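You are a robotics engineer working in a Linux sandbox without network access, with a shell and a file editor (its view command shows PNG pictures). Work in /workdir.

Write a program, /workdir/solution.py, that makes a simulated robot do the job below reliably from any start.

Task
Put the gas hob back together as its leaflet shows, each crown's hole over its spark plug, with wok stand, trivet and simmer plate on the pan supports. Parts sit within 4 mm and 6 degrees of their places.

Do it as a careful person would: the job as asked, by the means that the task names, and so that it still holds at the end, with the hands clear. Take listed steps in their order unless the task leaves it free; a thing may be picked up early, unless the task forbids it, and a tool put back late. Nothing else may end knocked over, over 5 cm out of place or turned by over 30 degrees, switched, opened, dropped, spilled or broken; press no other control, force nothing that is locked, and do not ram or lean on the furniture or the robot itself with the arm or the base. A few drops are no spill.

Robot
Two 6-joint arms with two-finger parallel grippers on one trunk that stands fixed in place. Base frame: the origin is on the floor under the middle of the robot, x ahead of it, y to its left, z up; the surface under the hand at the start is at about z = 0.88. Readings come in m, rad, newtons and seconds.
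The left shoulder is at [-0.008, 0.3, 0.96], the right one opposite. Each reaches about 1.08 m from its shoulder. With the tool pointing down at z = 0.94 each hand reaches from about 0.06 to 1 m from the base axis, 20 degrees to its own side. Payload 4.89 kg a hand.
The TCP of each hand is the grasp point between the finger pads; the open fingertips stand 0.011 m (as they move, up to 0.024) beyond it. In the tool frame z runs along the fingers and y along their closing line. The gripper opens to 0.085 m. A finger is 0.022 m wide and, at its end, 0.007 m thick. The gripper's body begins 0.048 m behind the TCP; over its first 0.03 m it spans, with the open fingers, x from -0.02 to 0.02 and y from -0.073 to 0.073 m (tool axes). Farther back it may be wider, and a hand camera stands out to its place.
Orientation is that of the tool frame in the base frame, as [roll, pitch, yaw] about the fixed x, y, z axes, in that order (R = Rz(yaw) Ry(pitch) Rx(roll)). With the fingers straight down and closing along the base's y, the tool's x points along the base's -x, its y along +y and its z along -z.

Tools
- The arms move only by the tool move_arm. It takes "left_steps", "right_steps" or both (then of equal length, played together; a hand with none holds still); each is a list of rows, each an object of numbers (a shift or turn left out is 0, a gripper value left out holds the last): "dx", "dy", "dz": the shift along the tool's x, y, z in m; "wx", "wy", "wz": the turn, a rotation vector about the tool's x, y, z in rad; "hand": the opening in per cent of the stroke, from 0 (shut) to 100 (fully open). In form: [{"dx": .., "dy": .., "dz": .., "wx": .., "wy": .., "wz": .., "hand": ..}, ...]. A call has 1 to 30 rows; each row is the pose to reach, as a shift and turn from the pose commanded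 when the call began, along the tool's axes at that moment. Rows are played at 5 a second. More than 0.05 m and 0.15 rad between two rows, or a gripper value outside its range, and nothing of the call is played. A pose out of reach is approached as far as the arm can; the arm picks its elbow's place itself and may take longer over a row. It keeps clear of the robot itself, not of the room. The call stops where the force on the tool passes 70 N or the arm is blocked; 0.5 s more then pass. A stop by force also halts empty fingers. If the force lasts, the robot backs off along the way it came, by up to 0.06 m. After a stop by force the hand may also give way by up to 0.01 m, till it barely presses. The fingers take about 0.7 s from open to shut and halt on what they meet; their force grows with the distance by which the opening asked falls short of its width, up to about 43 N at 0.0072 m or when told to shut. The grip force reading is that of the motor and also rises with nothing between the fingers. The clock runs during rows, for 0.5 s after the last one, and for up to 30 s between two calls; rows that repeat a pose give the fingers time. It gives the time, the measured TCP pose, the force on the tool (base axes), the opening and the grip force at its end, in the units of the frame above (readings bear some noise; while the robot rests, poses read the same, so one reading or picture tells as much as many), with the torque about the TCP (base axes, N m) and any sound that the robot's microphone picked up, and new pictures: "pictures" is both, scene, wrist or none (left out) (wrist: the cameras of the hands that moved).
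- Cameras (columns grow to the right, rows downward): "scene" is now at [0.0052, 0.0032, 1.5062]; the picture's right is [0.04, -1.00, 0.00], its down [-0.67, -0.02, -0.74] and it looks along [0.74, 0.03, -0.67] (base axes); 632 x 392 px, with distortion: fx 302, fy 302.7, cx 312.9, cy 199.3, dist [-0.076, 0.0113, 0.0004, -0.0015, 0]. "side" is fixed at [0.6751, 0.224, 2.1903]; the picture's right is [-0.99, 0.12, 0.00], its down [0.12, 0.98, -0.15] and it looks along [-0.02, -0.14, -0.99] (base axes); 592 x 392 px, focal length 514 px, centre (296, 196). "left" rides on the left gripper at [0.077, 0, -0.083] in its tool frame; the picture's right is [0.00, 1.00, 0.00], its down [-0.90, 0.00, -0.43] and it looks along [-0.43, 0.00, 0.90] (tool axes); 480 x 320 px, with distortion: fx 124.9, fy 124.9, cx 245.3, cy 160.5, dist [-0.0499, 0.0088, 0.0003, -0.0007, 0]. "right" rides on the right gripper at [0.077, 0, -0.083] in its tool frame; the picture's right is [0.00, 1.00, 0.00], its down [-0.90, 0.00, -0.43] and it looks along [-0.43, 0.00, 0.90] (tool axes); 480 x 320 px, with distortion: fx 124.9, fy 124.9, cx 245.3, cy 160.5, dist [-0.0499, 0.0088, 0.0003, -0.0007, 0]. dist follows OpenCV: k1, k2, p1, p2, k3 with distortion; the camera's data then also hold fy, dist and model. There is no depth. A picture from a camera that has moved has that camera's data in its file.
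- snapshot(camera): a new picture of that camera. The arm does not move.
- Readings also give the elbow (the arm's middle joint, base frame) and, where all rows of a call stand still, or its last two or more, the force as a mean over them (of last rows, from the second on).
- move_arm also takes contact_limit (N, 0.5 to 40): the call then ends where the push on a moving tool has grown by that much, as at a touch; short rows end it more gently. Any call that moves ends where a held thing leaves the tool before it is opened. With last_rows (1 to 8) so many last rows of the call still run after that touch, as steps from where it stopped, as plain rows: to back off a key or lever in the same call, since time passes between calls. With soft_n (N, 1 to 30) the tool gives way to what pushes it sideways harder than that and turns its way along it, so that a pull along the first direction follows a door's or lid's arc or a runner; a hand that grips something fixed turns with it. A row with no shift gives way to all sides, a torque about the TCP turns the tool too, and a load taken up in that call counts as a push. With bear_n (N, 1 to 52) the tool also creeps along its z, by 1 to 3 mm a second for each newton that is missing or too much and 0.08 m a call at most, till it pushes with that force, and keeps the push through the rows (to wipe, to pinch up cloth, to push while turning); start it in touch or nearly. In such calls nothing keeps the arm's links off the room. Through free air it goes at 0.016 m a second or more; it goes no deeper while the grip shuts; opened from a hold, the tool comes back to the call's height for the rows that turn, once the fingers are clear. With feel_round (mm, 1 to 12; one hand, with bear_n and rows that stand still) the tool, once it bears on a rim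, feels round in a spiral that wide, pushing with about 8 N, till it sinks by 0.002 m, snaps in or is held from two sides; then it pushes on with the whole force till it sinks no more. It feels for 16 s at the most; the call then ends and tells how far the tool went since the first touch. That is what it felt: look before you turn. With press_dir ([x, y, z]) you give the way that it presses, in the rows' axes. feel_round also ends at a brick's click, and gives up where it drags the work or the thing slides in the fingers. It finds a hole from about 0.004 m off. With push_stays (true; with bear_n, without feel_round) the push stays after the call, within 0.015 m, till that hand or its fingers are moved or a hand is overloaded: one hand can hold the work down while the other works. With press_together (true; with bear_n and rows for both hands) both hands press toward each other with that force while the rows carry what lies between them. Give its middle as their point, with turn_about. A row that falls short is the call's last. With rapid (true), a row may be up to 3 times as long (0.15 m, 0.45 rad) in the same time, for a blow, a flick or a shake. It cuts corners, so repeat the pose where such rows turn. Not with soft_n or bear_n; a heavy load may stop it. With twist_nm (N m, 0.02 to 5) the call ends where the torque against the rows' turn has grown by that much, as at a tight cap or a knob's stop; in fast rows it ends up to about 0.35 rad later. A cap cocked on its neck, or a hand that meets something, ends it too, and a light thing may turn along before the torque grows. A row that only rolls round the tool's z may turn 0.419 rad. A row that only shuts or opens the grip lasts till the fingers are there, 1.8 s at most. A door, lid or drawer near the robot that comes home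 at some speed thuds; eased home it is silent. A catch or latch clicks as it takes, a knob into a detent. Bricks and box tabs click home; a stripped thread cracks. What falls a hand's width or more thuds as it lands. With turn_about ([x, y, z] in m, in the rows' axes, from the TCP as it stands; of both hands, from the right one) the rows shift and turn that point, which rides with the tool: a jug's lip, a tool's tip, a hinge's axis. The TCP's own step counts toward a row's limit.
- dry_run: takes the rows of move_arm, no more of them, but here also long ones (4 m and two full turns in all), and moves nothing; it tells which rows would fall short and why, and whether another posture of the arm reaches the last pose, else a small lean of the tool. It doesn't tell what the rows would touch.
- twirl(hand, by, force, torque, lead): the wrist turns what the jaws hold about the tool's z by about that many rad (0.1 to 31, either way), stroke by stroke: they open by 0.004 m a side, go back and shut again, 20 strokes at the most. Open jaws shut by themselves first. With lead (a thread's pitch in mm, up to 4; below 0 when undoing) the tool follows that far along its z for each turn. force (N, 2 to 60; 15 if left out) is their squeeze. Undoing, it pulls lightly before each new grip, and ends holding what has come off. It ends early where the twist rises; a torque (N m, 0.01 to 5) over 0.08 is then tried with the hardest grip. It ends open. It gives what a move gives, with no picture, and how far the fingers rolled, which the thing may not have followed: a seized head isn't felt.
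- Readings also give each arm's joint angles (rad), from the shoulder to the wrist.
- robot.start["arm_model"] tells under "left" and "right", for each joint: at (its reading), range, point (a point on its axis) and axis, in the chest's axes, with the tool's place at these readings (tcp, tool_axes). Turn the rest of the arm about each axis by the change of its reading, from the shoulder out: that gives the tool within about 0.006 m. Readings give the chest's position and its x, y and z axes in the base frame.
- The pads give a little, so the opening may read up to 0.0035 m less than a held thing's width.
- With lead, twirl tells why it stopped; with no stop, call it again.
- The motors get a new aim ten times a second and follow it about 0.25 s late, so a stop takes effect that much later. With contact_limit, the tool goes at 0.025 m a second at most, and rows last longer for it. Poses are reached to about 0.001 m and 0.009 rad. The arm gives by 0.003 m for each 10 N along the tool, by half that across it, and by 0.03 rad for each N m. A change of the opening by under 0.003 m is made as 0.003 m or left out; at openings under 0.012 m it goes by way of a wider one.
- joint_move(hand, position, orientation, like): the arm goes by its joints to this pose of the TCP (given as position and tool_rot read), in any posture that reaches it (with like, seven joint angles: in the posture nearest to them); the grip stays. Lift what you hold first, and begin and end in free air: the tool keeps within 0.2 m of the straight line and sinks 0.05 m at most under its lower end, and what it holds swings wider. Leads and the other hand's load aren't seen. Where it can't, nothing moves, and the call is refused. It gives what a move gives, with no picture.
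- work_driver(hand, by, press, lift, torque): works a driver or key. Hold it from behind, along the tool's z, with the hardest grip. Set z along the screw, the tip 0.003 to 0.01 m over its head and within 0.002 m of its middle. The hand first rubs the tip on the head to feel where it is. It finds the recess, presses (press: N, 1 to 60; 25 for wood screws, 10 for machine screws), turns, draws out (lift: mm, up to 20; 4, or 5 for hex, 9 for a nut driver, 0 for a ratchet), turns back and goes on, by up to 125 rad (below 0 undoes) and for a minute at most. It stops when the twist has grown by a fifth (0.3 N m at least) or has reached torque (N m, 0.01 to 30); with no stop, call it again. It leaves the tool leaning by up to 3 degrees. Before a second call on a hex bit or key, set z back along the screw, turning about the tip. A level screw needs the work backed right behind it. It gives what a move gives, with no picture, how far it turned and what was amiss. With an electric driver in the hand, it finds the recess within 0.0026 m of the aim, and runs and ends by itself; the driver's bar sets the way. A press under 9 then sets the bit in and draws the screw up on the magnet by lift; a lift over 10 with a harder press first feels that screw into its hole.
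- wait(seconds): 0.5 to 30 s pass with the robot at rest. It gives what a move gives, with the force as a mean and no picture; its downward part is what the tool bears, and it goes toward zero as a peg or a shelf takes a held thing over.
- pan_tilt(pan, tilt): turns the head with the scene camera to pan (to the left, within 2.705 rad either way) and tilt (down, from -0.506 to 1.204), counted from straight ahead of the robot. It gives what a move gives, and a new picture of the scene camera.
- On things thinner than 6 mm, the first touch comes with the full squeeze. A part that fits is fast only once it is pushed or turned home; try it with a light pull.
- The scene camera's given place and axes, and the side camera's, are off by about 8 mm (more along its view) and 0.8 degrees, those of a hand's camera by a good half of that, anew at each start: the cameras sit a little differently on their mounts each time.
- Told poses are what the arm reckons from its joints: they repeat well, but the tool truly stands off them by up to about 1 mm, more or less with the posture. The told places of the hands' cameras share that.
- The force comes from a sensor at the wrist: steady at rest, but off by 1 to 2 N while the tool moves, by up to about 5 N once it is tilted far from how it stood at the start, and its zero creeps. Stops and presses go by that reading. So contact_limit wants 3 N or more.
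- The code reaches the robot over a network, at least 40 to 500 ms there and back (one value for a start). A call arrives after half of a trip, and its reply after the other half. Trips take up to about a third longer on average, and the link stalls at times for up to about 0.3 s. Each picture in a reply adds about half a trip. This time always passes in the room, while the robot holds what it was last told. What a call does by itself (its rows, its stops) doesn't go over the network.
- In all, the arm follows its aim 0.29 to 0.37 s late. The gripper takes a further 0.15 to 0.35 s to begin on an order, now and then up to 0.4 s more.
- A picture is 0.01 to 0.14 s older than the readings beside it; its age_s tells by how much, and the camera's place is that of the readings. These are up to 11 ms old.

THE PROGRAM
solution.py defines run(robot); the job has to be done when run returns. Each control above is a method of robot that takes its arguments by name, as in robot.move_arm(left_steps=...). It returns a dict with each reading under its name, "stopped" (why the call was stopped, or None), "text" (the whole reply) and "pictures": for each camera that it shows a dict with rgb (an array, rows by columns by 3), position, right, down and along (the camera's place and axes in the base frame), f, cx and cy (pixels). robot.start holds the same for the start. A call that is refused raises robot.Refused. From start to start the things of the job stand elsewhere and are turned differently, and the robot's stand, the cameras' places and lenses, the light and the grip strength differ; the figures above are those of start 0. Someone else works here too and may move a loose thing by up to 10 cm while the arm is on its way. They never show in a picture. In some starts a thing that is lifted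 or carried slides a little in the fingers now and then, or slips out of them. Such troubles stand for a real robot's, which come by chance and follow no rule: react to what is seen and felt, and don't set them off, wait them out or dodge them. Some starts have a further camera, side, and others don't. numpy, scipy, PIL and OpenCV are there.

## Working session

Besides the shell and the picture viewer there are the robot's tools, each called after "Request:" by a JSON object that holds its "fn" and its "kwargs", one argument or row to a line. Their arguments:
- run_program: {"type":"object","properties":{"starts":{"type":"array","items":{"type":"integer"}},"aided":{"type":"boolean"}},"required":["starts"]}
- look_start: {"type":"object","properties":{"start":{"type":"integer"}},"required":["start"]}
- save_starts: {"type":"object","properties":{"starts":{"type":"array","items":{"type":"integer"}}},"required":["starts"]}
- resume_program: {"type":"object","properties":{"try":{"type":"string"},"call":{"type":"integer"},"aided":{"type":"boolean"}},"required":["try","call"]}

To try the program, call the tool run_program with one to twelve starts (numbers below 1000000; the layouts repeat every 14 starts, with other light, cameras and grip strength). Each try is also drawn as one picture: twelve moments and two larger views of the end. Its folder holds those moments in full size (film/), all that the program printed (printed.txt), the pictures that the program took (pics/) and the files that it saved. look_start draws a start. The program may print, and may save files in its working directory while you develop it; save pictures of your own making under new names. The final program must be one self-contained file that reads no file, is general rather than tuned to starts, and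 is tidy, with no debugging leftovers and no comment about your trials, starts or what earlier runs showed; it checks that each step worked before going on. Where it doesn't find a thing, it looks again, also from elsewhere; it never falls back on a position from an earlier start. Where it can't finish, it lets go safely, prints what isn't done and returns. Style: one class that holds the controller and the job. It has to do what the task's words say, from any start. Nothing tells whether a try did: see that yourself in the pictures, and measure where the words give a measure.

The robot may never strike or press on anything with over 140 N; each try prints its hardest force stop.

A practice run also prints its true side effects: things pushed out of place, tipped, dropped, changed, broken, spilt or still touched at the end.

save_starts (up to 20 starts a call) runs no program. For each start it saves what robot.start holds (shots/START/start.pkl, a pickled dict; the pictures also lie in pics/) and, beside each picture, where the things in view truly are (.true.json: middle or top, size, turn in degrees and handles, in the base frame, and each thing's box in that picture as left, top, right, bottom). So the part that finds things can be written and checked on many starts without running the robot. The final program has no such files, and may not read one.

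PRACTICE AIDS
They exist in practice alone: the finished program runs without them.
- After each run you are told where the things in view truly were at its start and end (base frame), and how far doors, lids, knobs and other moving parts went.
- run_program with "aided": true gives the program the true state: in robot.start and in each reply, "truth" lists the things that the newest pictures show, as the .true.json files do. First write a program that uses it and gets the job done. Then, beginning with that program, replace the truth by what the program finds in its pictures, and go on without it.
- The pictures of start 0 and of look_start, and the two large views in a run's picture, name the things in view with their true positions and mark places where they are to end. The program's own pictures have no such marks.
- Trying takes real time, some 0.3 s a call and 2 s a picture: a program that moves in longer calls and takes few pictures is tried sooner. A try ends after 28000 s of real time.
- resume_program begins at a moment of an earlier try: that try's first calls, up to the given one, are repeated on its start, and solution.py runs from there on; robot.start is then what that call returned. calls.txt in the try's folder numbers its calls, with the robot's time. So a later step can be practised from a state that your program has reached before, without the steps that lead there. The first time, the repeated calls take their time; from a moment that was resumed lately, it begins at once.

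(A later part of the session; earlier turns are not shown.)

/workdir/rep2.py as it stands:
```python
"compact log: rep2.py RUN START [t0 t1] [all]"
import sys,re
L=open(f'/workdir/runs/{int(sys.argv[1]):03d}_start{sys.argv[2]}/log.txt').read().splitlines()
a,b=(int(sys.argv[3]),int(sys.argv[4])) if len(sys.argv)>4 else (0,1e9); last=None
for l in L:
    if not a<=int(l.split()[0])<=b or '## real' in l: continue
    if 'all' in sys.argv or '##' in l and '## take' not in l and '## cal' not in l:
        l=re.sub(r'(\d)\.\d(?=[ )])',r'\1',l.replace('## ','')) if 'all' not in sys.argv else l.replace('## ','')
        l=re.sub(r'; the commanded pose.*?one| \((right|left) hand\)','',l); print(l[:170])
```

```bash
cd /workdir && cat src/e_find.py src/f_carry.py
```

```text
    # ------------------------------------------------------------------ finding the parts

    @staticmethod
    def grain(layers):
        """The run of the edges in some layers, as complex numbers of twice their angle."""
        field = []
        for layer in layers:
            gx, gy = np.gradient(cv2.GaussianBlur(layer, (5, 5), .7))
            steepest = np.maximum(cv2.dilate(np.nan_to_num(np.hypot(gx, gy)), np.ones((5, 5))), .02)
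            slope = (gx + 1j * gy) / steepest
            field.append((slope * abs(slope)) ** 2)
        return np.nansum(field, 0) / np.maximum(np.isfinite(field).sum(0), 1)

    def spot(self, part, views, low, high):
        """The best few places for the part in a region, going by its outline and tones."""
        pitch, (z, *radii) = .002, part.outline
        table = self.grid(np.subtract(low, part.radius), np.add(high, part.radius), pitch, z)
        layers = np.array([self.sample(view, table, view.tone) for view in views])
        stamp = self.grid((-.08, -.08), (.08, .08), pitch, 0) @ [1, 1j, 0]
        ring = sum(np.exp(-.5 * ((abs(stamp) - r) / .001) ** 2) for r in radii)
        score = fftconvolve(self.grain(layers), ring / ring.sum() * np.exp(-2j * np.angle(stamp)), 'same').real
        tone = self.blend(layers)
        for inner, outer, darkest, lightest in part.tones:
            band = 1. * (abs(abs(stamp) * 1e3 - (inner + outer) / 2) <= (outer - inner) / 2)
            mean = (fftconvolve(np.nan_to_num(tone), band, 'same')
                    / np.maximum(fftconvolve(np.isfinite(tone), band, 'same'), .5))
            score -= 2 * abs(mean - np.clip(mean, darkest, lightest))
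        for other in self.parts.values():
            if other is not part and other.place is not None and other.place[2] < GLASS[2]:
                score[apart(table, other.place) < other.radius + part.radius - .012] = -1
        places = []
        for _ in range(5):
            place = table.reshape(-1, 3)[score.argmax()]
            places.append((score.max(), grounded(place)))
            score[apart(table, place) < .012] = -1
        return places

    def contrast(self, views, points, signs, image='tone'):
        """How well edges show in the views. A row of points holds their insides, then their outsides."""
        inside, outside = np.split(np.array([self.sample(v, points, vars(v)[image]) for v in views]), 2, axis=2)
        rise = (outside - inside) / np.sqrt(abs(outside - inside) + .03)
        seen = np.maximum(np.isfinite(rise).sum((0, 2)), .6 * rise[:, 0].size)
        return np.nansum(np.where(signs == 0, abs(rise), rise * signs), (0, 2)) / seen

    def match(self, part, views, places, angles, chosen=slice(None)):
        """How well the part's edges show in the views, for each of its trial poses."""
        pairs = part.pairs[:, chosen].reshape(-1, 3)
        turned = np.exp(1j * angles)[:, None] * (pairs @ [1, 1j, 0])
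        points = np.dstack([turned.real, turned.imag, np.broadcast_to(pairs[:, 2], turned.shape)])
        return self.contrast(views, points + places[:, None], part.signs[chosen])

    def fit(self, part, views, place):
        """The match, place and turn of the part, from a guess within some 6 mm."""
        for span, pitch in ((.0075, .0015), (.0015, .0005)):
            places = self.grid(place[:2] - span, place[:2] + span, pitch, place[2]).reshape(-1, 3)
            place = places[self.match(part, views, places, np.zeros(len(places)), ~part.marks).argmax()]
        angle = 0.
        if part.fold:
            angles = np.arange(0, 360 / part.fold, 1.5) * DEG
            angle = angles[self.match(part, views, np.tile(place, (len(angles), 1)), angles, part.marks).argmax()]
        steps = np.stack(np.meshgrid(*[[0, -1, 1]] * 3), -1).reshape(-1, 3)
        for size in np.repeat([.0006, .0003], 4):
            places, angles = place + steps * [size, size, 0], angle + steps[:, 2] * size / .03
            scores = self.match(part, views, places, angles)
            place, angle = places[scores.argmax()], angles[scores.argmax()]
        return scores.max(), place, angle

    def search(self, part, views, low, high):
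        """The best fit of the part in a region of the counter."""
        fits = [(rough, self.fit(part, views, place)) for rough, place in self.spot(part, views, low, high)]
        return max(fits, key=lambda pair: pair[0] / 2 + pair[1][0])[1]

    def spot_astray(self, model, views, middle):
        """The best place near a point for each of many tilts, as (match, pose), going by the outline.

        A pose is the place, the turn about x and y as the rise that it gives the rim, and the turn about z.
        """
        pitch, (z, *radii) = .002, model.outline
        margin = int(model.radius / pitch) + 6
        reach = .07 + margin * pitch
        tables = np.array([self.grid(middle[:2] - reach, middle[:2] + reach, pitch, level)
                           for level in np.arange(-.03, .115, pitch)])
        volume = np.array([self.grain([self.sample(v, table, v.dim) for v in views]) for table in tables])
        inner = np.array([(16, 44), (margin, tables.shape[1] - margin), (margin, tables.shape[2] - margin)])
        places = tables[tuple(slice(*span) for span in inner)].reshape(-1, 3)
        angles, found = np.linspace(0, 2 * np.pi, 40, endpoint=False), []
        for rise in product(np.arange(-3, 4) * .006, repeat=2):
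            if np.hypot(*rise) < .0195:
                tilt, score = rot(np.r_[rise, 0] / model.radius), 0
                for r, angle in product(radii, angles):
                    shift = np.roll(np.round(tilt @ at(r * toward(angle), z) / pitch).astype(int), 1)
                    block = volume[tuple(slice(*span) for span in inner + shift[:, None])]
                    score = score + (block * np.exp(-2j * angle)).real / (len(radii) * len(angles))
                found.append((score.max(), np.r_[places[score.argmax()], rise, 0]))
        return sorted(found, key=lambda pair: -pair[0])

    def fit_astray(self, model, views, pose):
        """The match and the pose of a part that may lie at any height and tilt, from a close guess."""
        def scores(poses, chosen):
            turns = Rotation.from_rotvec(poses[:, 3:] * [1, 1, 0] / model.radius) * Rotation.from_euler('z', poses[:, 5:])
            points = poses[:, None, :3] + model.pairs[:, chosen].reshape(-1, 3) @ turns.as_matrix().transpose(0, 2, 1)
            return self.contrast(views, points, model.signs[chosen], 'dim')

        steps = np.array([(*step, 0) for step in product((0, -1, 1), repeat=5)]) * [.5, .5, 1, 1, 1, 0]
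        for size in (.002, .002, .001, .001, .0005):
            poses = pose + size * steps
            pose = poses[scores(poses, ~model.marks).argmax()]
        if model.fold:
            poses = pose + np.outer(np.arange(0, 360 / model.fold, 1.5) * DEG, np.eye(6)[5])
            pose = poses[scores(poses, model.marks).argmax()]
        return scores(pose[None], slice(None))[0], pose

    def search_astray(self, part, views, middle):
        """The best match, place, tilt and turn of a part that has fallen near a point."""
        model = Record(**DIM_SHAPES.get(part.name, SHAPES[part.name]))
        fits = [(rough, *self.fit_astray(model, views, pose)) for rough, pose in self.spot_astray(model, views, middle)[:5]]
        rough, score, pose = max(fits, key=lambda fit: fit[0] + fit[1])
        return rough + score, pose[:3], rot(pose[3:] * [1, 1, 0] / part.radius), pose[5]

    def survey(self, hand, parts):
        """Looks over the counter from several stations and notes where the parts lie."""
        views = [self.look_down(hand, at(station, .4), (-15, 0, 15), (-90, -150, 90, 0)) for station in SURVEY]
        views = [view for view in views if view is not None]
        for part in parts:
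            score, place, angle = self.search(part, views, (-.45, .3), (.28, .8))
            if score > part.sure / 2:
                part.place, part.angle = place, angle
        return views

    def look_at(self, hand, part, place):
        """A close view of the part, taken from straight above if the arm can."""
        eye = place + UP * max(.135, part.height + .03 + 1.7 * part.radius)
        for shift in ((0, 0, 0), (-.03, 0, .02), (-.07, -.02, .04), (-.1, -.04, .08)):
            view = self.look_down(hand, eye + shift)
            if view is not None:
                return view
        raise RuntimeError(f'the {hand} camera cannot get near the {part.name}')

    def measure(self, hand, part):
        """Measures a part on the counter from close by; gives the view, or None if it is not about there."""
        for _ in range(3):
            guess, view = part.place, self.look_at(hand, part, part.place)
            fits = self.fit(part, [view], guess), self.search(part, [view], guess[:2] - .12, guess[:2] + .12)
            score, place, angle = max(fits, key=lambda fit: fit[0])
            if score < part.sure:
                break
            part.place, part.angle, part.tilt, part.astray = place, angle, np.eye(3), False
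            if apart(place, guess) < .02:
                return view
        return None

    def hunt(self, hand, part, middle):
        """Looks from several sides for a part that may lie anyhow near a point; gives a view if it is there."""
        views = [self.look_at(hand, part, at(middle, max(part.goal[2], .025)))]
        eye, R = self.camera(views[0])[0], self.pose(hand)[1]
        for shift in ((0, .08, 0), (.06, 0, 0), (0, -.08, 0)):
            views.append(self.look_down(hand, eye + R @ shift, headings=[np.arctan2(-R[1, 0], -R[0, 0]) / DEG]))
        score, place, tilt, angle = self.search_astray(part, [view for view in views if view], middle)
        self.note('hunt', score, place * 1e3, rotvec(tilt) / DEG, angle / DEG, 'from', middle * 1e3)
        if score < .3:
            return None
        part.place, part.angle, part.tilt, part.astray = place, angle, tilt, True
        if place[2] < .004 and place[1] - part.radius > GLASS[1] - .002:
            part.place = at(place, 0)
            return self.measure(hand, part)
        return views[0]

    def locate(self, hand, part):
        """Finds the part: where it was, else near there, else anywhere on the counter, else farther round."""
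        last = part.place
        view = None if part.astray else self.measure(hand, part)
        view = view or self.hunt(hand, part, last)
        if not view:
            self.survey(hand, [part])
            view = self.measure(hand, part)
        for shift in .09 * toward(np.arange(4) * np.pi / 2):
            with suppress(RuntimeError):
                view = view or self.hunt(hand, part, last + shift)
        if not view:
            part.place = last
            raise RuntimeError(f'the {part.name} is not to be found')
        return view

    # ------------------------------------------------------------------ carrying a part

    def stopovers(self, part):
        """Free spots of the counter within reach of an arm that also reaches the part's burner."""
        hands = [hand for hand in HANDS if self.reach(hand, part.goal, down(0)) is not None]
        room = distance_transform_edt(self.worktop & (self.relief(part.name) < 0)) * MAP_PITCH - part.radius
        room, table = room[::5, ::5].ravel(), self.table[::5, ::5].reshape(-1, 3)
        spots = []
        for k in np.argsort(.1 * apart(table, part.goal) - np.minimum(room, .03)):
            if room[k] > .008 and all(apart(table[k], spot) > .04 for spot in [part.place, *spots]):
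                if any(self.solve(hand, table[k] + .12 * UP, down(0), .2) is not None for hand in hands):
                    spots.append(table[k])
            if len(spots) == 3:
                break
        return spots

    def plan(self, part):
        """The cheapest way to carry the part to its place, or else to a stopover; one astray needs a stopover."""
        heights, cloud = self.relief(part.name), self.cloud(part.hold.opening, 300)
        seats = self.relief(part.name, part.covers, part.after)
        turns = np.arange(-180, 180, 30) * DEG
        if part.fold:
            turns = wrap(part.goal_angle - part.angle + np.arange(part.fold) * 2 * np.pi / part.fold)
        legs = [(1e-4 * abs(turn), part.goal, turn) for turn in turns if not part.astray]
        detour = .002 * (1 + 4 * part.stops) * (not part.astray)
        legs += [(detour + 1e-4 * (k + abs(turn)), spot, turn)
                 for k, spot in enumerate(self.stopovers(part)) for turn in np.arange(-180, 180, 60) * DEG]
        picks = []
        for cost, p, R in part.hold.poses:
            p, R = spin(part.angle) @ p, spin(part.angle) @ R
            pick = part.place + part.tilt @ p, part.tilt @ R
            cost += self.crowding(heights, pick[0] + cloud @ pick[1].T) + .02 * abs(pick[1][2, 1])
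            cost += .002 * sum(np.trace(pick[1].T @ tried) > 2.5 for tried in part.tried)
            picks.append((cost, p, R, pick))
        best = Record(cost=(.1 if part.astray else .03) + .01 * part.failures, hand=None)
        for cost, p, R, pick in sorted(picks, key=lambda pick: pick[0]):
            for hand in HANDS:
                start = cost + 3e-4 * (hand != self.hand)
                if start >= best.cost or self.reach(hand, *pick) is None:
                    continue
                for extra, goal, turn in legs:
                    put = goal + spin(turn) @ p, spin(turn) @ R
                    if start + extra < best.cost:
                        total = start + extra + self.crowding(seats, put[0] + cloud @ put[1].T)
                        if total < best.cost and self.reach(hand, *put) is not None:
                            best = Record(cost=total, hand=hand, offset=p, axes=R, goal=goal, turn=turn)
        return best

    def approach(self, part, view=None):
        """Brings the open fingers over the part, checks that it is still there, and gives the plan."""
        way = self.plan(part)
        while way.hand and (view is None or view.hand != way.hand):
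            self.use(way.hand)
            view = self.locate(way.hand, part)
            way = self.plan(part)
        if not way.hand:
            raise RuntimeError(f'no arm can get at the {part.name}')
        hover = part.place + part.tilt @ way.offset + UP * (part.height - part.hold.tip + .018)
        self.travel(way.hand, hover, part.tilt @ way.axes, part.hold.opening, pictures='wrist')
        last = self.view(way.hand)
        if not part.astray:
            score, place, _ = self.fit(part, [last], part.place)
            if score < .6 * part.sure or apart(place, part.place) > .004:
                raise RuntimeError(f'the {part.name} has been moved')
            part.place = self.fit(part, [view, last], part.place)[1]
        return way

    def wedge(self, hand, p, R, depth):
        """Shifts the open fingers till both bear alike on a part, works them down over it, and tells where."""
        for _ in range(6):
            before = self.wrench(hand)
            self.move(hand, p - depth / 2 * UP, R, step=.006, pressing=True)
            force, torque = self.wrench(hand) - before
            lever = torque @ np.cross(R[:, 1], UP) / max(force[2], 10)
            self.note('lever', force[2], lever * 1e3)
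            if abs(lever) < .009:
                break
            self.move(hand, p + .006 * UP, R, pressing=True)
            p = p + np.clip(.04 * lever, -.001, .001) * R[:, 1]
            self.move(hand, p + .006 * UP, R, pressing=True)
        self.move(hand, p - depth * UP, R, step=.004, pressing=True)
        self.play(hand, [(p - depth * UP, spin(a * DEG) @ R) for a in (4, 8, 8, 0, -8, -8, 0) * 2 + (0,)], pressing=True)
        return p

    def take(self, part, way):
        """Grips the part and lifts it a little."""
        hand, hold, p, R = way.hand, part.hold, part.place + part.tilt @ way.offset, part.tilt @ way.axes
        closing, doubt = tip_length(hold.width) - tip_length(hold.opening), .003 * part.astray
        part.tried.append(R)
        self.move(hand, p + UP * (part.height - hold.tip + .003 + doubt), R)
        if hold.wedge:
            p = self.wedge(hand, p, R, hold.wedge)
        elif hold.tip < .002 or part.astray:
            self.touch(hand, p - UP * (closing + .005 - doubt / 2), 3)
            floor = self.pose(hand)[0][2] + closing + .0005
            if floor > p[2] + .003 + doubt:
                self.note_obstacle(hand)
            self.move(hand, at(p, floor), R)
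        else:
            self.descend(hand, p)
        if not hold.wedge:
            self.grip(hand, hold.squeeze)
        sunk = p[2] - self.pose(hand)[0][2]
        self.held, way.offset = part, way.offset - sunk * UP
        self.move(hand, p + (.012 - sunk) * UP, R, step=.004, pressing=True, pictures='wrist' if hold.wedge else 'none')
        if hold.wedge and not part.astray:
            p = self.pose(hand)[0]
            score, place, angle = self.fit(part, [self.view(hand)], p - way.offset)
            self.note('in hand', score, (p - place - way.offset) * 1e3, wrap(angle - part.angle) / DEG)
            if score > part.sure and abs(wrap(angle - part.angle)) < 10 * DEG:
                way.offset, way.turn, part.angle = p - place, way.turn - wrap(angle - part.angle), angle

    def holds(self, hand, part):
        if part.hold.wedge:
            return self.width(hand) > STROKE + .001
        return abs(self.width(hand) - part.hold.width) < .003

    def put(self, part, way, goal, turn):
        """Carries the held part, which may droop, to the goal and sets it down, feeling round if it rests too high."""
        hand, p, R = way.hand, goal + spin(turn) @ way.offset, spin(turn) @ way.axes
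        rim = part.radius * toward(np.linspace(0, 2 * np.pi, 24, endpoint=False))
        load = np.vstack([rim, rim / 2]) - way.offset
        load[:, 2] -= .08 * apart(load, 0 * UP)
        self.travel(hand, p + .02 * UP, R, load=load @ way.axes, pictures='wrist')
        self.view(hand)
        self.move(hand, p + .018 * UP, R)
        self.touch(hand, p - .008 * UP)
        if goal is part.goal:
            if self.pose(hand)[0][2] > p[2] + part.slack:
                self.play(hand, [self.pose(hand)] * 3, bear_n=7, feel_round=4, press_dir=(-R[2]).tolist())
            if self.pose(hand)[0][2] > p[2] + part.slack + .002:
                raise RuntimeError(f'the {part.name} does not go down')
        self.held, part.place, part.angle, part.tilt = None, goal, part.angle + turn, np.eye(3)
        part.astray, part.shaken, part.tried = False, goal is part.goal, []
        self.let_go(hand, part)

    def let_go(self, hand, part):
        """Leaves a part that has been set down; one that is wedged is rocked till it comes out."""
        (p, R), middle = self.pose(hand), part.place + part.hold.tip * UP
        self.grip(hand, part.hold.release)
        for _ in range(4):
            if part.hold.wedge and self.width(hand) > part.hold.release + .004:
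                turns = [rot(R[:, 1] * a * DEG) for a in (6, 12, 12, 6, 0, -6, -12, -12, -6, 0, 0)]
                self.play(hand, [(middle + turn @ (p - middle) - .001 * UP, turn @ R) for turn in turns], pressing=True)
        self.slip_off(hand, p + .025 * UP, R)

    def slip_off(self, hand, p, R):
        """Moves slowly away from a part; the stop that comes when it leaves the fingers is expected."""
        try:
            self.move(hand, p, R, step=.004)
        except RuntimeError:
            self.move(hand, p, R, step=.004)

    @staticmethod
    def in_place(part, place, angle):
        twist = wrap(angle - part.goal_angle, 2 * np.pi / part.fold) if part.fold else 0
        return apart(place, part.goal) < .0028 and abs(place[2] - part.goal[2]) < .0028 and abs(twist) < 4.5 * DEG

    def hidden(self, crown, view):
        """Whether neither the crown's teeth nor its spark plug show."""
        radii = np.arange(crown.radius - .0025, .01, -.001)[:, None, None]
        rings = crown.goal + crown.height * UP + radii * toward(np.arange(0, 2 * np.pi, .0005 / crown.radius))
        tones = self.sample(view, rings, view.tone)
        specks = abs(tones - gaussian_filter1d(tones, 4, mode='wrap'))
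        teeth = np.percentile(gaussian_filter1d(specks[0], 14, mode='wrap'), 90)
        self.note('check', crown.name, 10 * teeth, specks[2:].max())
        return teeth < .022 and specks[2:].max() < .09

    def inspect(self, part):
        """Looks whether the part sits in its place; if not, it is astray."""
        view = self.look_at(self.hand, part, part.goal)
        if part.covers and part.covers != 'wok crown':
            part.done = self.hidden(self.parts[part.covers], view)
        else:
            model = Record(**SEATED_SHAPES.get(part.name, SHAPES[part.name]))
            score, place, angle = self.fit(model, [view], part.goal)
            self.note('check', part.name, score, (place - part.goal)[:2] * 1e3, (angle - part.goal_angle) / DEG)
            part.done = score > model.sure and self.in_place(part, place, angle)
        part.place, part.astray, part.shaken = part.goal, not part.done, False
        if not part.done:
            raise RuntimeError(f'the {part.name} does not sit right')

    def carry(self, part, view=None):
        """Takes the part to its place, or to a stopover on the way there."""
        way = self.way = self.approach(part, view)
        self.take(part, way)
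        self.put(part, way, way.goal, way.turn)
        if way.goal is part.goal:
            self.inspect(part)
        else:
            part.stops = 0 if view else part.stops + 1

    def rescue(self, part):
        """Finds a part that is astray. A cap near its place is pushed home; all else goes to the counter."""
        view = self.locate(self.hand, part)
        if self.in_place(part, part.place, part.angle) and part.tilt[2, 2] > np.cos(5 * DEG):
            part.done, part.astray = True, False
        elif part.after and np.linalg.norm(part.place - part.goal) < .014:
            self.drag(self.hand, part)
            self.inspect(part)
        elif part.name in LARGE_CAP and np.linalg.norm(part.place - part.goal) < .025:
            self.nudge(self.hand, part)
            self.inspect(part)
        elif part.astray and part.name not in LARGE_CAP:
            self.carry(part, view)
            for support in self.supports:
                support.done &= any(self.parts[name].done for name in support.bears)
        elif part.astray:
            self.push_to_edge(part)
```

```bash
cd /workdir && cat src/g_cap.py src/h_supports.py src/i_job.py
```

```text
    # ------------------------------------------------------------------ the large cap

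    def push_to_edge(self, part):
        """Slides the cap in the V of half open fingers to the left edge of the glass, in the right arm's reach."""
        heights, cloud, opening = self.relief(part.name), self.cloud(.05, 100), .05
        back, z = np.sqrt(part.radius ** 2 - (opening / 2) ** 2) + .011, .001 + tip_length(opening)
        disc = part.radius * toward(np.linspace(0, 2 * np.pi, 60))
        pushes = []
        for x in np.r_[part.place[0], np.arange(-.17, .1, .015)]:
            end = np.array([x, GLASS[1] + part.radius + .001, 0])
            if self.solve('right', end + [.01, part.radius + .005, .02], rolled(12.5 * DEG), .15) is None:
                continue
            if apart(end, part.place) < .004:
                return
            heading = np.arctan2(*(end - part.place)[1::-1])
            way = np.linspace(part.place - .008 * toward(heading), end, 12)
            tools = way - back * toward(heading) + z * UP
            for hand, R in product(HANDS, (down(heading), down(heading + np.pi))):
                if self.reach(hand, tools[0], R) is not None and self.reach(hand, tools[-1], R) is not None:
                    cost = self.crowding(heights, tools[:, None] + cloud @ R.T) + self.crowding(heights, way[:, None] + disc)
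                    pushes.append((cost + .002 * (hand != self.hand) + .02 * apart(end, part.place), hand, tools, R, end))
        if not pushes:
            raise RuntimeError(f'no arm can get at the {part.name}')
        cost, hand, tools, R, end = min(pushes, key=lambda push: push[0])
        self.note('push', hand, cost * 1e3, end * 1e3)
        self.use(hand)
        self.travel(hand, tools[0] + .02 * UP, R, opening)
        self.descend(hand, tools[0])
        self.touch(hand, tools[-1], 6, .005)
        part.place = end
        self.move(hand, self.pose(hand)[0] + (tools[0] - tools[-1]) * .004 / apart(tools[0], tools[-1]) + .02 * UP)

    def upend(self, hand, part):
        """Tips the cap up against the edge of the glass with one fingertip, and pinches it by its faces."""
        opening, across, R = part.hold.opening, 2 * part.radius, rolled(12.5 * DEG)
        tip = np.array([0, opening / 2, tip_length(opening)])
        start = part.place + [0, part.radius + .004, 0] - R @ tip
        self.travel(hand, start + .02 * UP, R, opening)
        self.move(hand, start + .008 * UP, R)
        if not self.touch(hand, start - .005 * UP, 3) or self.pose(hand)[0][2] > start[2] + .003:
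            raise RuntimeError(f'the counter beside the {part.name} is not free')
        if not self.touch(hand, self.pose(hand)[0] - [0, .014, 0]):
            raise RuntimeError(f'the {part.name} is not at the edge of the glass')
        pivot = self.pose(hand)[0] + R @ tip - [0, across, 0]
        self.move(hand, self.pose(hand)[0] - [0, .0028, 0], R, step=.002)
        slopes = np.linspace(0, 100 * DEG, 51)
        turns = np.array([rolled(a) for a in np.interp(slopes, [15 * DEG, 95 * DEG], [12.5 * DEG, -40 * DEG])])
        rays = np.c_[0 * slopes, np.cos(slopes), np.sin(slopes)]
        points = pivot + (across - .0028 - .001 * rays[:, 2:]) * rays - turns @ tip
        for piece, step in ((slice(4), .002), (slice(3, None), .005)):
            self.follow(hand, points[piece], Rotation.from_matrix(turns[piece]), step=step, turn=.04, pressing=True)
        self.slip_off(hand, points[-1] + .006 * UP, turns[-1])
        R, length = rolled(-13 * DEG), across - .025 + tip_length(.005)
        self.move(hand, pivot + [0, .0025, 0] - length * R[:, 2], R, step=.005, turn=.08)
        self.grip(hand, 0)
        self.held, self.way = part, Record(offset=np.array([0, 0, -.052]), axes=np.eye(3))
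        rolls = np.linspace(-13, 50, 22) * DEG
        turns = Rotation.from_matrix([rolled(a) for a in rolls])
        lift = np.interp(rolls, [-13 * DEG, 15 * DEG, 50 * DEG], [0, .004, .035])
        self.follow(hand, pivot + [0, .0025, 0] + np.outer(lift, UP) - turns.apply([0, 0, length]), turns,
                    step=.02, turn=.1, pressing=True)

    def lay(self, hand, part):
        """Rests the far rim of the pinched cap on its crown, and draws the lower finger out from under it."""
        R, opening = rolled(65 * DEG), .02
        p = part.goal - [0, .035, 0] - R @ [0, .0025, .1017]
        disc = part.radius * toward(np.linspace(0, 2 * np.pi, 24))[:, [0, 2, 1]] + [0, 0, .052]
        self.travel(hand, p + .025 * UP, R, load=disc, turn=.1, pictures='wrist')
        self.view(hand)
        self.move(hand, p + .015 * UP, R, step=.01)
        self.touch(hand, p - .012 * UP, 3)
        self.held, part.place, part.astray = None, part.goal + [0, .018, 0], True
        self.grip(hand, opening)
        tips = part.goal + np.array([(0, .047, .016), (0, .056, .008), (0, .064, .002), (0, .078, 0)])
        for tip in tips:
            self.slip_off(hand, tip - R @ [0, opening / 2, tip_length(opening)], R)
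        self.rise(hand, .12)

    def nudge(self, hand, part):
        """Centres a cap that lies on its crown by pushing it from all sides, till no push ends early."""
        R, sides = down(0, 10 * DEG), list(toward(np.array([90, 180, -90, 0]) * DEG))
        for u in islice(sides, 8):
            end = part.goal + u * (part.radius + abs(u) @ [.0093, .0048, 0]) - tip_length(0) * R[:, 2]
            start = end + u * (.012 + max(u @ (part.place - part.goal), 0))
            self.travel(hand, start + .012 * UP, R, 0)
            if self.touch(hand, start, 3, .003):
                raise RuntimeError(f'the {part.name} is not where it was seen')
            self.touch(hand, end)
            self.note('nudge', apart(self.pose(hand)[0], end) * 1e3)
            if apart(self.pose(hand)[0], end) > .0025:
                sides.append(u)
            self.move(hand, start + .012 * UP, R)

    def drag(self, hand, part):
        """Centres the cap inside the wok ring by bearing on it with the shut fingers."""
        top = part.place + UP * (part.height + tip_length(0))
        p, R = self.hover(hand, [(top, down(a * DEG)) for a in range(-180, 180, 30)], 0, above=.01)
        self.touch(hand, p - .008 * UP, 3)
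        self.move(hand, self.pose(hand)[0] + at(part.goal - part.place, 0), R, step=.001, bear_n=4)
        self.rise(hand, .09)

    def carry_large_cap(self, part):
        """The cap is wider than the fingers open, so it has to be stood on its rim to be gripped."""
        if self.held is None:
            self.locate(self.hand, part)
            self.push_to_edge(part)
            self.use('right')
            self.locate('right', part)
            if abs(part.place[1] - GLASS[1] - part.radius) > .006:
                raise RuntimeError(f'the {part.name} is not at the edge of the glass')
            self.upend('right', part)
        self.lay('right', part)
        self.nudge('right', part)
        self.inspect(part)

    # ------------------------------------------------------------------ the pan supports

    @staticmethod
    def frame_pairs():
        """Points on and beside the bars of a support's frame, in its own axes."""
        bars = [((x, y, 0), (side, 0, 0)) for x in (-FRAME[0], CROSSBAR)
                for y in np.linspace(-.12, .12, 13) for side in (1, -1)]
        bars += [((x, y, 0), (0, side, 0)) for y in (-FRAME[1], FRAME[1])
                 for x in np.linspace(-.19, .15, 15) for side in (1, -1)]
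        points, outward = np.array(bars).transpose(1, 0, 2)
        return np.vstack([points + .003 * outward, points + .008 * outward])

    def fit_leaning(self, views, y):
        """The match, the middle of the top bar and the lean of a support that stands near y."""
        pairs = self.frame_pairs() + [FRAME[0], 0, 0]

        def tops(trials):
            return np.c_[trials[:, :2], .008 + 2 * FRAME[0] * np.cos(trials[:, 2])]

        def scores(trials):
            turns = Rotation.from_euler('yz', trials[:, 2:] + [np.pi / 2, 0]).as_matrix()
            return self.contrast(views, tops(trials)[:, None] + pairs @ turns.transpose(0, 2, 1), np.ones(len(pairs) // 2))

        trials = np.array(list(product(np.arange(.28, .4, .007), y + np.arange(-.1, .1, .004), np.array([8, 14, 20]) * DEG, [0])))
        best, steps = trials[scores(trials).argmax()], np.array(list(product((0, -1, 1), repeat=4)))
        for size in np.repeat([.003, .0015, .0007], 5):
            trials = best + size * steps * [1, 1, 4, 6]
            best = trials[scores(trials).argmax()]
        return scores(best[None])[0], tops(best[None])[0], best[2]

    def swing_path(self, hand, support, top, lean):
        """The tool's path that lets a support down like a lid; its top bar rolls between the pads."""
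        slope = np.linspace(np.pi / 2 + lean, 3 * DEG, 41)
        rays = np.c_[-np.cos(slope), 0 * slope, np.sin(slope)]
        low = np.maximum(np.cos(slope), 0)[:, None]
        steer = np.clip(support.goal[1] - top[1], -.012, .012)
        bars = top - .39 * rays[0] + (.39 + .012 * low) * rays + low * [0, steer, .008]
        leans = np.interp(slope, [5 * DEG, 62 * DEG], [0, 83 * DEG])
        x, y, _ = top - self.to_hob(hand, self.arms[hand].points[0], np.eye(3))[0]
        for handle, side in product(support.handles, (-1, 1)):
            headings = np.interp(slope, [75 * DEG, 95 * DEG], [0, .8 * np.arctan2(y + handle, x)])
            turns = np.array([down(*angles) @ spin(side * np.pi / 2) for angles in zip(headings, leans)])
            points = bars + [0, handle, 0] - .008 * turns[:, :, 2]
            if all(self.solve(hand, p, R, .12) is not None for p, R in zip(points[::5], turns[::5])):
                return points, turns
        raise RuntimeError(f'the {hand} arm cannot swing the {support.name}')

    def lower_support(self, hand, support):
        """Takes a leaning support by its top bar and lays it down on the hob."""
        y = support.goal[1]
        points, turns = self.swing_path(hand, support, np.array([.335, y - .01, .39]), 14 * DEG)
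        self.travel(hand, np.array([0, y, .24]), turns[26], .04)
        views = [self.look(hand, np.array([x, points[0, 1], z]), turns[0]) for x, z in ((.14, .35), (.2, .4))]
        score, top, lean = self.fit_leaning(views, y)
        self.note('leaning', score, top * 1e3, lean / DEG)
        if score < .3:
            self.move(hand, np.array([0, y, .24]), turns[26])
            return
        points, turns = self.swing_path(hand, support, top, lean)
        self.move(hand, points[0] - .04 * turns[0][:, 2], turns[0])
        self.touch(hand, points[0], step=.005)
        if not .007 < self.grip(hand, 0) < .015:
            self.grip(hand, .04)
            self.move(hand, points[0] - .1 * turns[0][:, 2], turns[0], step=.02)
            raise RuntimeError(f'the fingers missed the {support.name}')
        hinge = top[0] - 2 * FRAME[0] * np.sin(lean)
        support.place = np.array([hinge - FRAME[0] - .004, (top[1] + support.goal[1]) / 2, 0])
        self.follow(hand, points, Rotation.from_matrix(turns), step=.02, turn=.07)
        self.touch(hand, at(points[-1], .01), 18)
        self.grip(hand, .022)
        self.rise(hand, .1, .02)

    def pinch(self, hand, support, point, heading):
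        """Shuts the fingers on a bar of a lying support; the hand gives way, and so measures where it lies."""
        for shift in (0, .025, -.025):
            R = down(heading * DEG + support.goal_angle)
            across = R[:, 1]
            p = support.place + spin(support.goal_angle) @ point + tip_length(.009) * UP
            poses = [(p + shift * across, R), (p + shift * across, spin(np.pi) @ R)]
            start, R = self.hover(hand, poses, .04, above=.06 - point[2])
            blocked = self.touch(hand, start, 5, .005) and self.pose(hand)[0][2] > start[2] + .004
            if not blocked:
                self.play(hand, [self.pose(hand)] * 8, 0, soft_n=2)
                if .005 < self.width(hand) < .012:
                    support.place = support.place + across * (across @ (self.pose(hand)[0] - p))
                    self.note('pinch', support.place * 1e3, rotvec(R.T @ self.pose(hand)[1]) / DEG)
                    return R
                self.grip(hand, .03)
        raise RuntimeError(f'the fingers do not find the {support.name}')

    def align_support(self, hand, support, goal):
        """Feels where a lying support is and tells whether that is the goal; if not, lifts it there."""
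        felt = False
        with suppress(RuntimeError):
            self.pinch(hand, support, *support.pinches[0])
            self.grip(hand, .03)
            felt = True
        R = self.pinch(hand, support, *support.pinches[1])
        there = felt and apart(support.place, goal) < .0018
        if not there:
            p = self.pose(hand)[0]
            q = at(goal + spin(support.goal_angle) @ support.pinches[1][0], p[2])
            self.move(hand, p + .012 * UP, R, step=.003)
            self.move(hand, q + .012 * UP, R, step=.003, pressing=True)
            self.touch(hand, q - .01 * UP, 12)
            support.place = goal
        self.grip(hand, .03)
        self.rise(hand, .1, .02)
        return there

    def fit_support(self, support):
        """Lays the support down if it still leans, and brings it to its place.

        While its neighbour has yet to come down, it is kept a little farther out.
        """
        self.use('right')
        if support.place is None:
            self.lower_support('right', support)
        if support.place is None:
            support.place = support.goal + [.012, 0, 0]
        if any(other.place is None for other in self.supports):
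            self.align_support('right', support, support.goal + [0, .006 * np.sign(support.goal[1]), 0])
            return
        for _ in range(3):
            support.done = support.done or self.align_support('right', support, support.goal)
        if not support.done:
            raise RuntimeError(f'the {support.name} does not stay in its place')

    # ------------------------------------------------------------------ the job

    def prepare(self):
        """Finds the hob, the parts and what else stands on the counter."""
        self.find_hob()
        self.use('left' if self.solve('left', np.array([0, .45, .1]), down(0), .1) is not None else 'right')
        self.rise(self.hand, .29)
        views = self.survey(self.hand, self.parts.values())
        self.map_obstacles(self.surveyed + views)

    def recover(self):
        """After a step has failed: sets down what is still held, notes what fell, and gets the hand clear."""
        hand, part = self.hand, self.held
        if part is not None and self.holds(hand, part):
            self.rise(hand, min(self.pose(hand)[0][2] + .02, .13), .006)
            if part.name in LARGE_CAP:
                return
            self.put(part, self.way, self.stopovers(part)[0] if part.astray else part.place.copy(), 0.)
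        elif part is not None:
            p, R = self.arms[hand].behind
            self.held, part.place, part.astray = None, grounded(p - R @ self.way.axes.T @ self.way.offset), True
            for other in self.parts.values():
                if other.done and (other.name in ACCESSORIES) == (part.name in ACCESSORIES):
                    other.shaken |= apart(other.place, part.place) < other.radius + part.radius + .05
        p, R = self.pose(hand)
        self.move(hand, p, R, min(self.width(hand) + .007, STROKE))
        self.slip_off(hand, at(p, max(p[2], min(p[2] + .03, .13))), R)

    def attempt(self, step, thing):
        """Runs a step on a part or a support, and makes ready for another go if it fails."""
        try:
            return step(thing)
        except self.troubles as trouble:
            self.note('TROUBLE', trouble)
            thing.failures += 1
            if thing.failures > 11:
                raise
            for crown in self.parts.values():
                crown.shaken |= crown.name == vars(thing).get('covers')
        try:
            self.recover()
        except self.troubles as trouble:
            self.note('TROUBLE2', trouble)
            self.recover()

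    def next_step(self):
        """What is to be done next and with which thing; None when all is in place."""
        parts = self.parts.values()
        covered = [part.covers for part in parts if part.place is not None and apart(part.place, part.goal) < .03]
        for part in parts:
            if part.astray:
                return self.rescue, part
        for part in parts:
            if part.shaken and part.name not in covered:
                return self.inspect, part
        for step, names in ((self.carry, CROWNS), (self.carry, CAPS), (self.carry_large_cap, LARGE_CAP),
                            (self.fit_support, SUPPORTS), (self.carry, ACCESSORIES)):
            waiting = [thing for thing in (*parts, *self.supports) if thing.name in names and not thing.done]
            if waiting and step == self.carry:
                ready = [part for part in waiting if not part.after or self.parts[part.after].done]
                return step, min(ready, key=lambda part: self.plan(part).cost + .002 * part.failures + .05 * part.height)
            if waiting:
                return step, min(waiting, key=lambda thing: thing.place is not None)
        return None

    def work(self):
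        """Takes one step after another, and at the end looks once more at what lies on the supports."""
        self.prepare()
        for review in ((), ACCESSORIES):
            for name in review:
                self.parts[name].shaken = True
            for step, thing in iter(self.next_step, None):
                self.attempt(step, thing)

    def withdraw(self, hand):
        """Sets down what is still held on whatever lies under it, and takes the hand away."""
        part, self.held = self.held, None
        if part is not None:
            with suppress(*self.troubles):
                self.touch(hand, at(self.pose(hand)[0], 0))
            self.grip(hand, part.hold.release)
        with suppress(*self.troubles):
            self.rise(hand, .2, .02)
            self.park(hand)

    def run(self):
        """Does the job; whatever happens, it ends with empty hands clear of the hob."""
        try:
            self.work()
        except self.troubles as trouble:
            print('Giving up:', trouble)
            with suppress(*self.troubles):
                self.recover()
        self.withdraw(self.hand)
        undone = [thing.name for thing in (*self.parts.values(), *self.supports) if not thing.done]
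        print('Not in place: ' + ', '.join(undone) if undone else 'The hob is back together.')


def run(robot):
    HobJob(robot).run()
```

```bash
cd /workdir && python rep2.py 46 137 780 1200 | cut -c1-150; grep -n "" runs/046_start137/log.txt | awk '$1+0>0' | grep -E "^[0-9]+:(10[5-9][0-9]|11[0-9][0-9]) " | cut -c1-170 | sed 's/^[0-9]*://' | head -70
```

```text
784 pinch (35 115 0) (0 -0 -0) | (36 115 32) y-91 t1
795 CARRY right pan support  | (300 -171 198) y-89 t104
805 leaning 0.76 (333 -168 392) 13.50 | (300 -171 198) y-89 t104
839 pinch (38 -165 0) (-0 0 0) | (38 -165 29) y-90 t1
852 pinch (38 -166 0) (-0 0 0) | (37 -166 29) y-90 t1
873 pinch (24 -162 0) (0 -0 -0) | (23 -162 27) y-90 t1
886 pinch (24 -161 0) (-0 0 -0) | (23 -162 27) y-90 t1
890 CARRY left pan support (24 126 0) | (24 126 29) y-91 t0
899 pinch (24 126 0) (-0 -0 -0) | (24 126 29) y-91 t0
913 pinch (24 126 0) (-0 -0 -0) | (24 126 29) y-91 t0
934 pinch (24 120 0) (-0 -0 0) | (24 120 29) y-91 t0
948 pinch (24 120 0) (0 -0 0) | (24 120 29) y-91 t0
951 CARRY simmer plate (-384 531 0) | (-372 532 10) y142 t0
1000 check simmer plate 0.29 (1 0) 0.50 | (114 -154 54) y-89 t1
1000 CARRY trivet (-309 431 0) | (-265 402 8) y-55 t0
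1052 check trivet 0.39 (-0 -0) -0.57 | (-77 -163 53) y-90 t1
1052 CARRY wok stand (-320 661 0) | (-320 660 21) y-90 t0
1118 check wok stand 0.51 (-2 1) 1.57 | (-75 169 67) y-90 t0
1118 CARRY trivet (-77 -162 45) | (-77 -163 53) y-90 t1
1122 check trivet 0.41 (0 0) -0.57 | (-77 -163 53) y-90 t1
1122 CARRY simmer plate (123 -162 45) | (114 -154 54) y-89 t1
1125 check simmer plate 0.28 (1 0) -0.07 | (114 -154 54) y-89 t1
1125 CARRY wok stand (-73 169 46) | (-75 169 67) y-90 t0
1129 check wok stand 0.51 (-2 0) 1.57 | (-75 169 67) y-90 t0
1129 TROUBLE the wok stand does not sit right | (-75 169 67) y-90 t0
1131 CARRY wok stand (-73 169 46) | (-75 169 67) y-90 t0
1142 hunt 0.83 (-75 169 45) (-0 0 0) 0.00 from (-73 169 46) | (-75 169 67) y-90 t0
1050 r inspect/look_at/travel (-77.4 -85.5 109.4) dz-0.5 w85.1 F(0 -1 0) (-77.5 -163.0 53.0) y-90 t1 
1052 r inspect/look_at/travel (-77.1 -85.7 96.9) dz-0.1 w85.1 F(-0 -1 0) (-77.5 -163.0 53.0) y-90 t1 
1052 ## check trivet 0.39 (-0.1 -0.3) -0.57 | (-77.5 -163.0 53.0) y-90 t1
1052 ## real 1367.20 144.97 | (-77.5 -163.0 53.0) y-90 t1
1052 ## CARRY wok stand (-320.5 661.2 0.0) | (-320.5 660.0 21.0) y-90 t0
1060 r measure/look_at/travel (-388.6 621.9 121.1) dz2.0 w85.1 F(-0 -1 -0) (-320.5 660.0 21.0) y-90 t0 
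1066 r approach/travel (-357.8 605.2 102.6) dz1.1 w28.3 F(-0 -1 -0) (-320.5 660.0 21.0) y-90 t0 
1070 r approach/travel (-330.9 589.7 85.8) dz1.2 w28.3 F(-0 -1 1) (-320.5 660.0 21.0) y-90 t0 
1070 ## take right cost 0.00 lean 0.00 seen (-322.0 660.5 0.0) 0.00 to (-73.4 169.1 46.0) -1.00 | (-320.5 660.0 21.0) y-90 t0
1071 r take (-332.7 589.9 69.2) dz-0.4 w28.3 F(0 -1 0) (-320.5 660.0 21.0) y-90 t0 
1074 r descend/<genexpr>/touch (-331.4 590.3 32.4) dz-0.2 w28.3 F(0 -0 0) (-320.5 660.0 21.0) y-90 t0 
1076 r take/grip (-331.4 590.1 32.3) dz-0.3 w8.4 F(1 -1 0) (-320.5 661.0 21.0) y-90 t0 
1077 r take (-331.5 589.5 44.3) dz0.0 w8.4 F(-0 -1 -5) (-320.5 660.0 31.0) y-90 t2 
1084 r put/travel (-141.5 349.0 64.3) dz-1.0 w8.4 F(0 -0 -5) (-130.5 420.0 48.0) y-89 t2 
1089 r put/travel (-82.7 99.8 97.4) dz-0.9 w8.4 F(0 -1 -6) (-72.5 170.0 81.0) y-90 t2 
1090 r put (-84.2 98.0 96.2) dz-0.1 w8.4 F(0 -1 -5) (-73.5 169.0 80.0) y-90 t2 
1092 r put/touch (-84.0 99.0 81.7) dz11.4 w8.1 F(-0 -0 -4) (-72.5 170.0 67.0) y-91 t0 TOUCH
1110 r put (-86.0 98.0 81.0) dz-0.7 w8.1 F(-1 3 0) (-75.5 169.0 67.0) y-90 t0 FEEL time: 1109.6
1112 r put/let_go/grip (-86.2 98.0 81.0) dz-0.7 w27.7 F(-0 -1 0) (-75.5 169.0 67.0) y-90 t0 
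1114 r put/let_go/slip_off (-85.7 97.0 104.8) dz-1.2 w27.7 F(0 -1 -0) (-75.5 169.0 67.0) y-90 t0 
1116 r look_at/travel/rise (-86.1 96.7 137.3) dz0.1 w27.7 F(0 -1 -0) (-75.5 169.0 67.0) y-90 t0 
1118 r inspect/look_at/travel (4.2 169.0 165.1) dz0.0 w84.8 F(0 -0 -0) (-75.5 169.0 67.0) y-90 t0 
1118 ## check wok stand 0.51 (-2.3 1.0) 1.57 | (-75.5 169.0 67.0) y-90 t0
1118 ## real 1456.67 152.59 | (-75.5 169.0 67.0) y-90 t0
1118 ## CARRY trivet (-77.0 -162.5 45.0) | (-77.5 -163.0 53.0) y-90 t1
1122 r inspect/look_at/travel (-8.0 -201.5 97.0) dz-0.0 w84.8 F(0 -0 -0) (-77.5 -163.0 53.0) y-90 t1 
1122 ## check trivet 0.41 (0.2 0.0) -0.57 | (-77.5 -163.0 53.0) y-90 t1
1122 ## real 1461.10 153.60 | (-77.5 -163.0 53.0) y-90 t1
1122 ## CARRY simmer plate (123.6 -162.0 45.0) | (114.5 -154.0 54.0) y-89 t1
1125 r inspect/look_at/travel (178.2 -216.0 123.2) dz0.2 w84.8 F(0 -1 -0) (114.5 -154.0 54.0) y-89 t1 
1125 ## check simmer plate 0.28 (1.2 0.5) -0.07 | (114.5 -154.0 54.0) y-89 t1
1125 ## real 1465.19 154.59 | (114.5 -154.0 54.0) y-89 t1
1125 ## CARRY wok stand (-73.4 169.1 46.0) | (-75.5 169.0 67.0) y-90 t0
1129 r inspect/look_at/travel (1.4 149.3 163.7) dz-1.4 w84.8 F(0 -1 0) (-75.5 169.0 67.0) y-90 t0 
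1129 ## check wok stand 0.51 (-2.8 0.5) 1.57 | (-75.5 169.0 67.0) y-90 t0
1129 ## TROUBLE the wok stand does not sit right | (-75.5 169.0 67.0) y-90 t0
1130 r recover (1.5 149.1 163.6) dz-0.1 w84.8 F(0 -1 0) (-75.5 169.0 67.0) y-90 t0 
1131 r recover/slip_off (1.5 149.1 163.6) dz-0.1 w84.8 F(1 -1 0) (-75.5 169.0 67.0) y-90 t0 
1131 ## real 1472.68 155.63 | (-75.5 169.0 67.0) y-90 t0
1131 ## CARRY wok stand (-73.4 169.1 46.0) | (-75.5 169.0 67.0) y-90 t0
1134 r hunt/look_at/travel (1.3 150.1 165.2) dz0.1 w84.8 F(0 -1 0) (-75.5 169.0 67.0) y-90 t0 
1136 r locate/hunt/travel (25.6 224.9 163.9) dz0.2 w84.8 F(0 -1 0) (-75.5 169.0 67.0) y-90 t0 
1139 r locate/hunt/travel (-52.6 163.3 164.1) dz0.4 w84.8 F(0 -1 0) (-75.5 169.0 67.0) y-90 t0 
1142 r locate/hunt/travel (-15.8 70.9 163.0) dz-1.0 w84.8 F(-0 -1 0) (-75.5 169.0 67.0) y-90 t0 
1142 ## hunt 0.83 (-75.6 169.6 45.5) (-0.7 0.4 0.0) 0.00 from (-73.4 169.1 46.0) | (-75.5 169.0 67.0) y-90 t0
1142 ## real 1488.68 162.11 | (-75.5 169.0 67.0) y-90 t0
1145 r withdraw/rise (-16.0 71.0 200.8) dz0.8 w84.8 F(0 -0 0) (-75.5 169.0 67.0) y-90 t0 
1150 r withdraw/park/travel (-379.7 -360.6 238.2) dz-1.3 w84.8 F(0 0 -0) (-75.5 169.0 67.0) y-90 t0 
1150 ## real 1495.81 162.78 | (-75.5 169.0 67.0) y-90 t0
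```

```bash
cd /workdir && python rep2.py 46 139 1000 1600 | cut -c1-160; ls runs/046_start139 runs/046_start137
```

```text
1016 pinch (24 120 0) (0 -0 -0) | (24 121 29) y-91 t0
1032 pinch (24 120 0) (-0 -0 -0) | (24 121 29) y-91 t0
1036 CARRY trivet (-255 424 0) | (-258 423 8) y-92 t0
1088 check trivet 0.34 (1 0) 0.35 | (-76 -162 53) y-89 t1
1088 CARRY simmer plate (-375 486 0) | (-363 487 10) y135 t0
1122 TROUBLE the simmer plate is not in the fingers | (91 272 38) y9 t25
1126 CARRY simmer plate (100 254 5) | (91 272 38) y9 t25
1136 hunt 0.42 (101 276 28) (-15 -13 0) 229.50 from (100 254 5) | (91 272 38) y9 t25
1166 CARRY left pan support (24 120 0) | (24 121 29) y-91 t0
1177 pinch (24 120 0) (-0 -0 -0) | (24 121 29) y-91 t0
1193 pinch (24 120 0) (0 -0 -0) | (24 121 29) y-91 t0
1197 CARRY wok stand (-345 637 0) | (-346 638 21) y-101 t0
1241 TROUBLE the wok stand does not go down | (-74 171 67) y-91 t0
1267 CARRY simmer plate (5 405 0) | (-3 398 10) y5 t0
1298 TROUBLE the simmer plate is not in the fingers | (126 -149 60) y-87 t1
1302 CARRY simmer plate (127 -135 5) | (126 -149 60) y-87 t1
1314 hunt 0.62 (135 -158 52) (-0 -1 0) 138.00 from (127 -135 5) | (126 -149 60) y-87 t1
1357 CARRY left pan support (24 120 0) | (24 121 29) y-91 t0
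1368 pinch (24 120 0) (-0 0 -0) | (24 121 29) y-91 t0
1384 pinch (23 120 0) (-0 -0 -0) | (24 121 29) y-91 t0
1388 CARRY wok stand (-346 638 0) | (-346 639 21) y-100 t0
1413 TROUBLE the wok stand is not in the fingers | (-343 630 21) y-98 t0
1417 CARRY wok stand (-339 621 0) | (-343 630 21) y-98 t0
1427 hunt 0.44 (-343 629 -0) (-0 0 0) 82.50 from (-339 621 0) | (-343 630 21) y-98 t0
1432 CARRY simmer plate (-145 420 0) | (-153 429 10) y-87 t0
1479 check simmer plate 0.24 (0 1) 0.50 | (115 -152 54) y-89 t1
1479 CARRY wok stand (-343 629 0) | (-343 630 21) y-98 t0
1528 check wok stand 0.47 (-1 0) 1.00 | (-74 171 67) y-90 t0
1528 CARRY trivet (-77 -162 45) | (-76 -162 53) y-89 t1
1532 check trivet 0.30 (0 -0) 0.35 | (-76 -162 53) y-89 t1
1532 CARRY simmer plate (123 -162 45) | (115 -152 54) y-89 t1
1536 check simmer plate 0.22 (0 0) 0.50 | (115 -152 54) y-89 t1
1536 CARRY wok stand (-73 169 46) | (-74 171 67) y-90 t0
1541 check wok stand 0.47 (-1 0) 1.00 | (-74 171 67) y-90 t0
runs/046_start137:
calls.txt
data.pkl
film
film.png
hunts.pkl
log.txt
pics
printed.txt
solution.py

runs/046_start139:
calls.txt
data.pkl
film
film.png
hunts.pkl
log.txt
pics
printed.txt
solution.py
```

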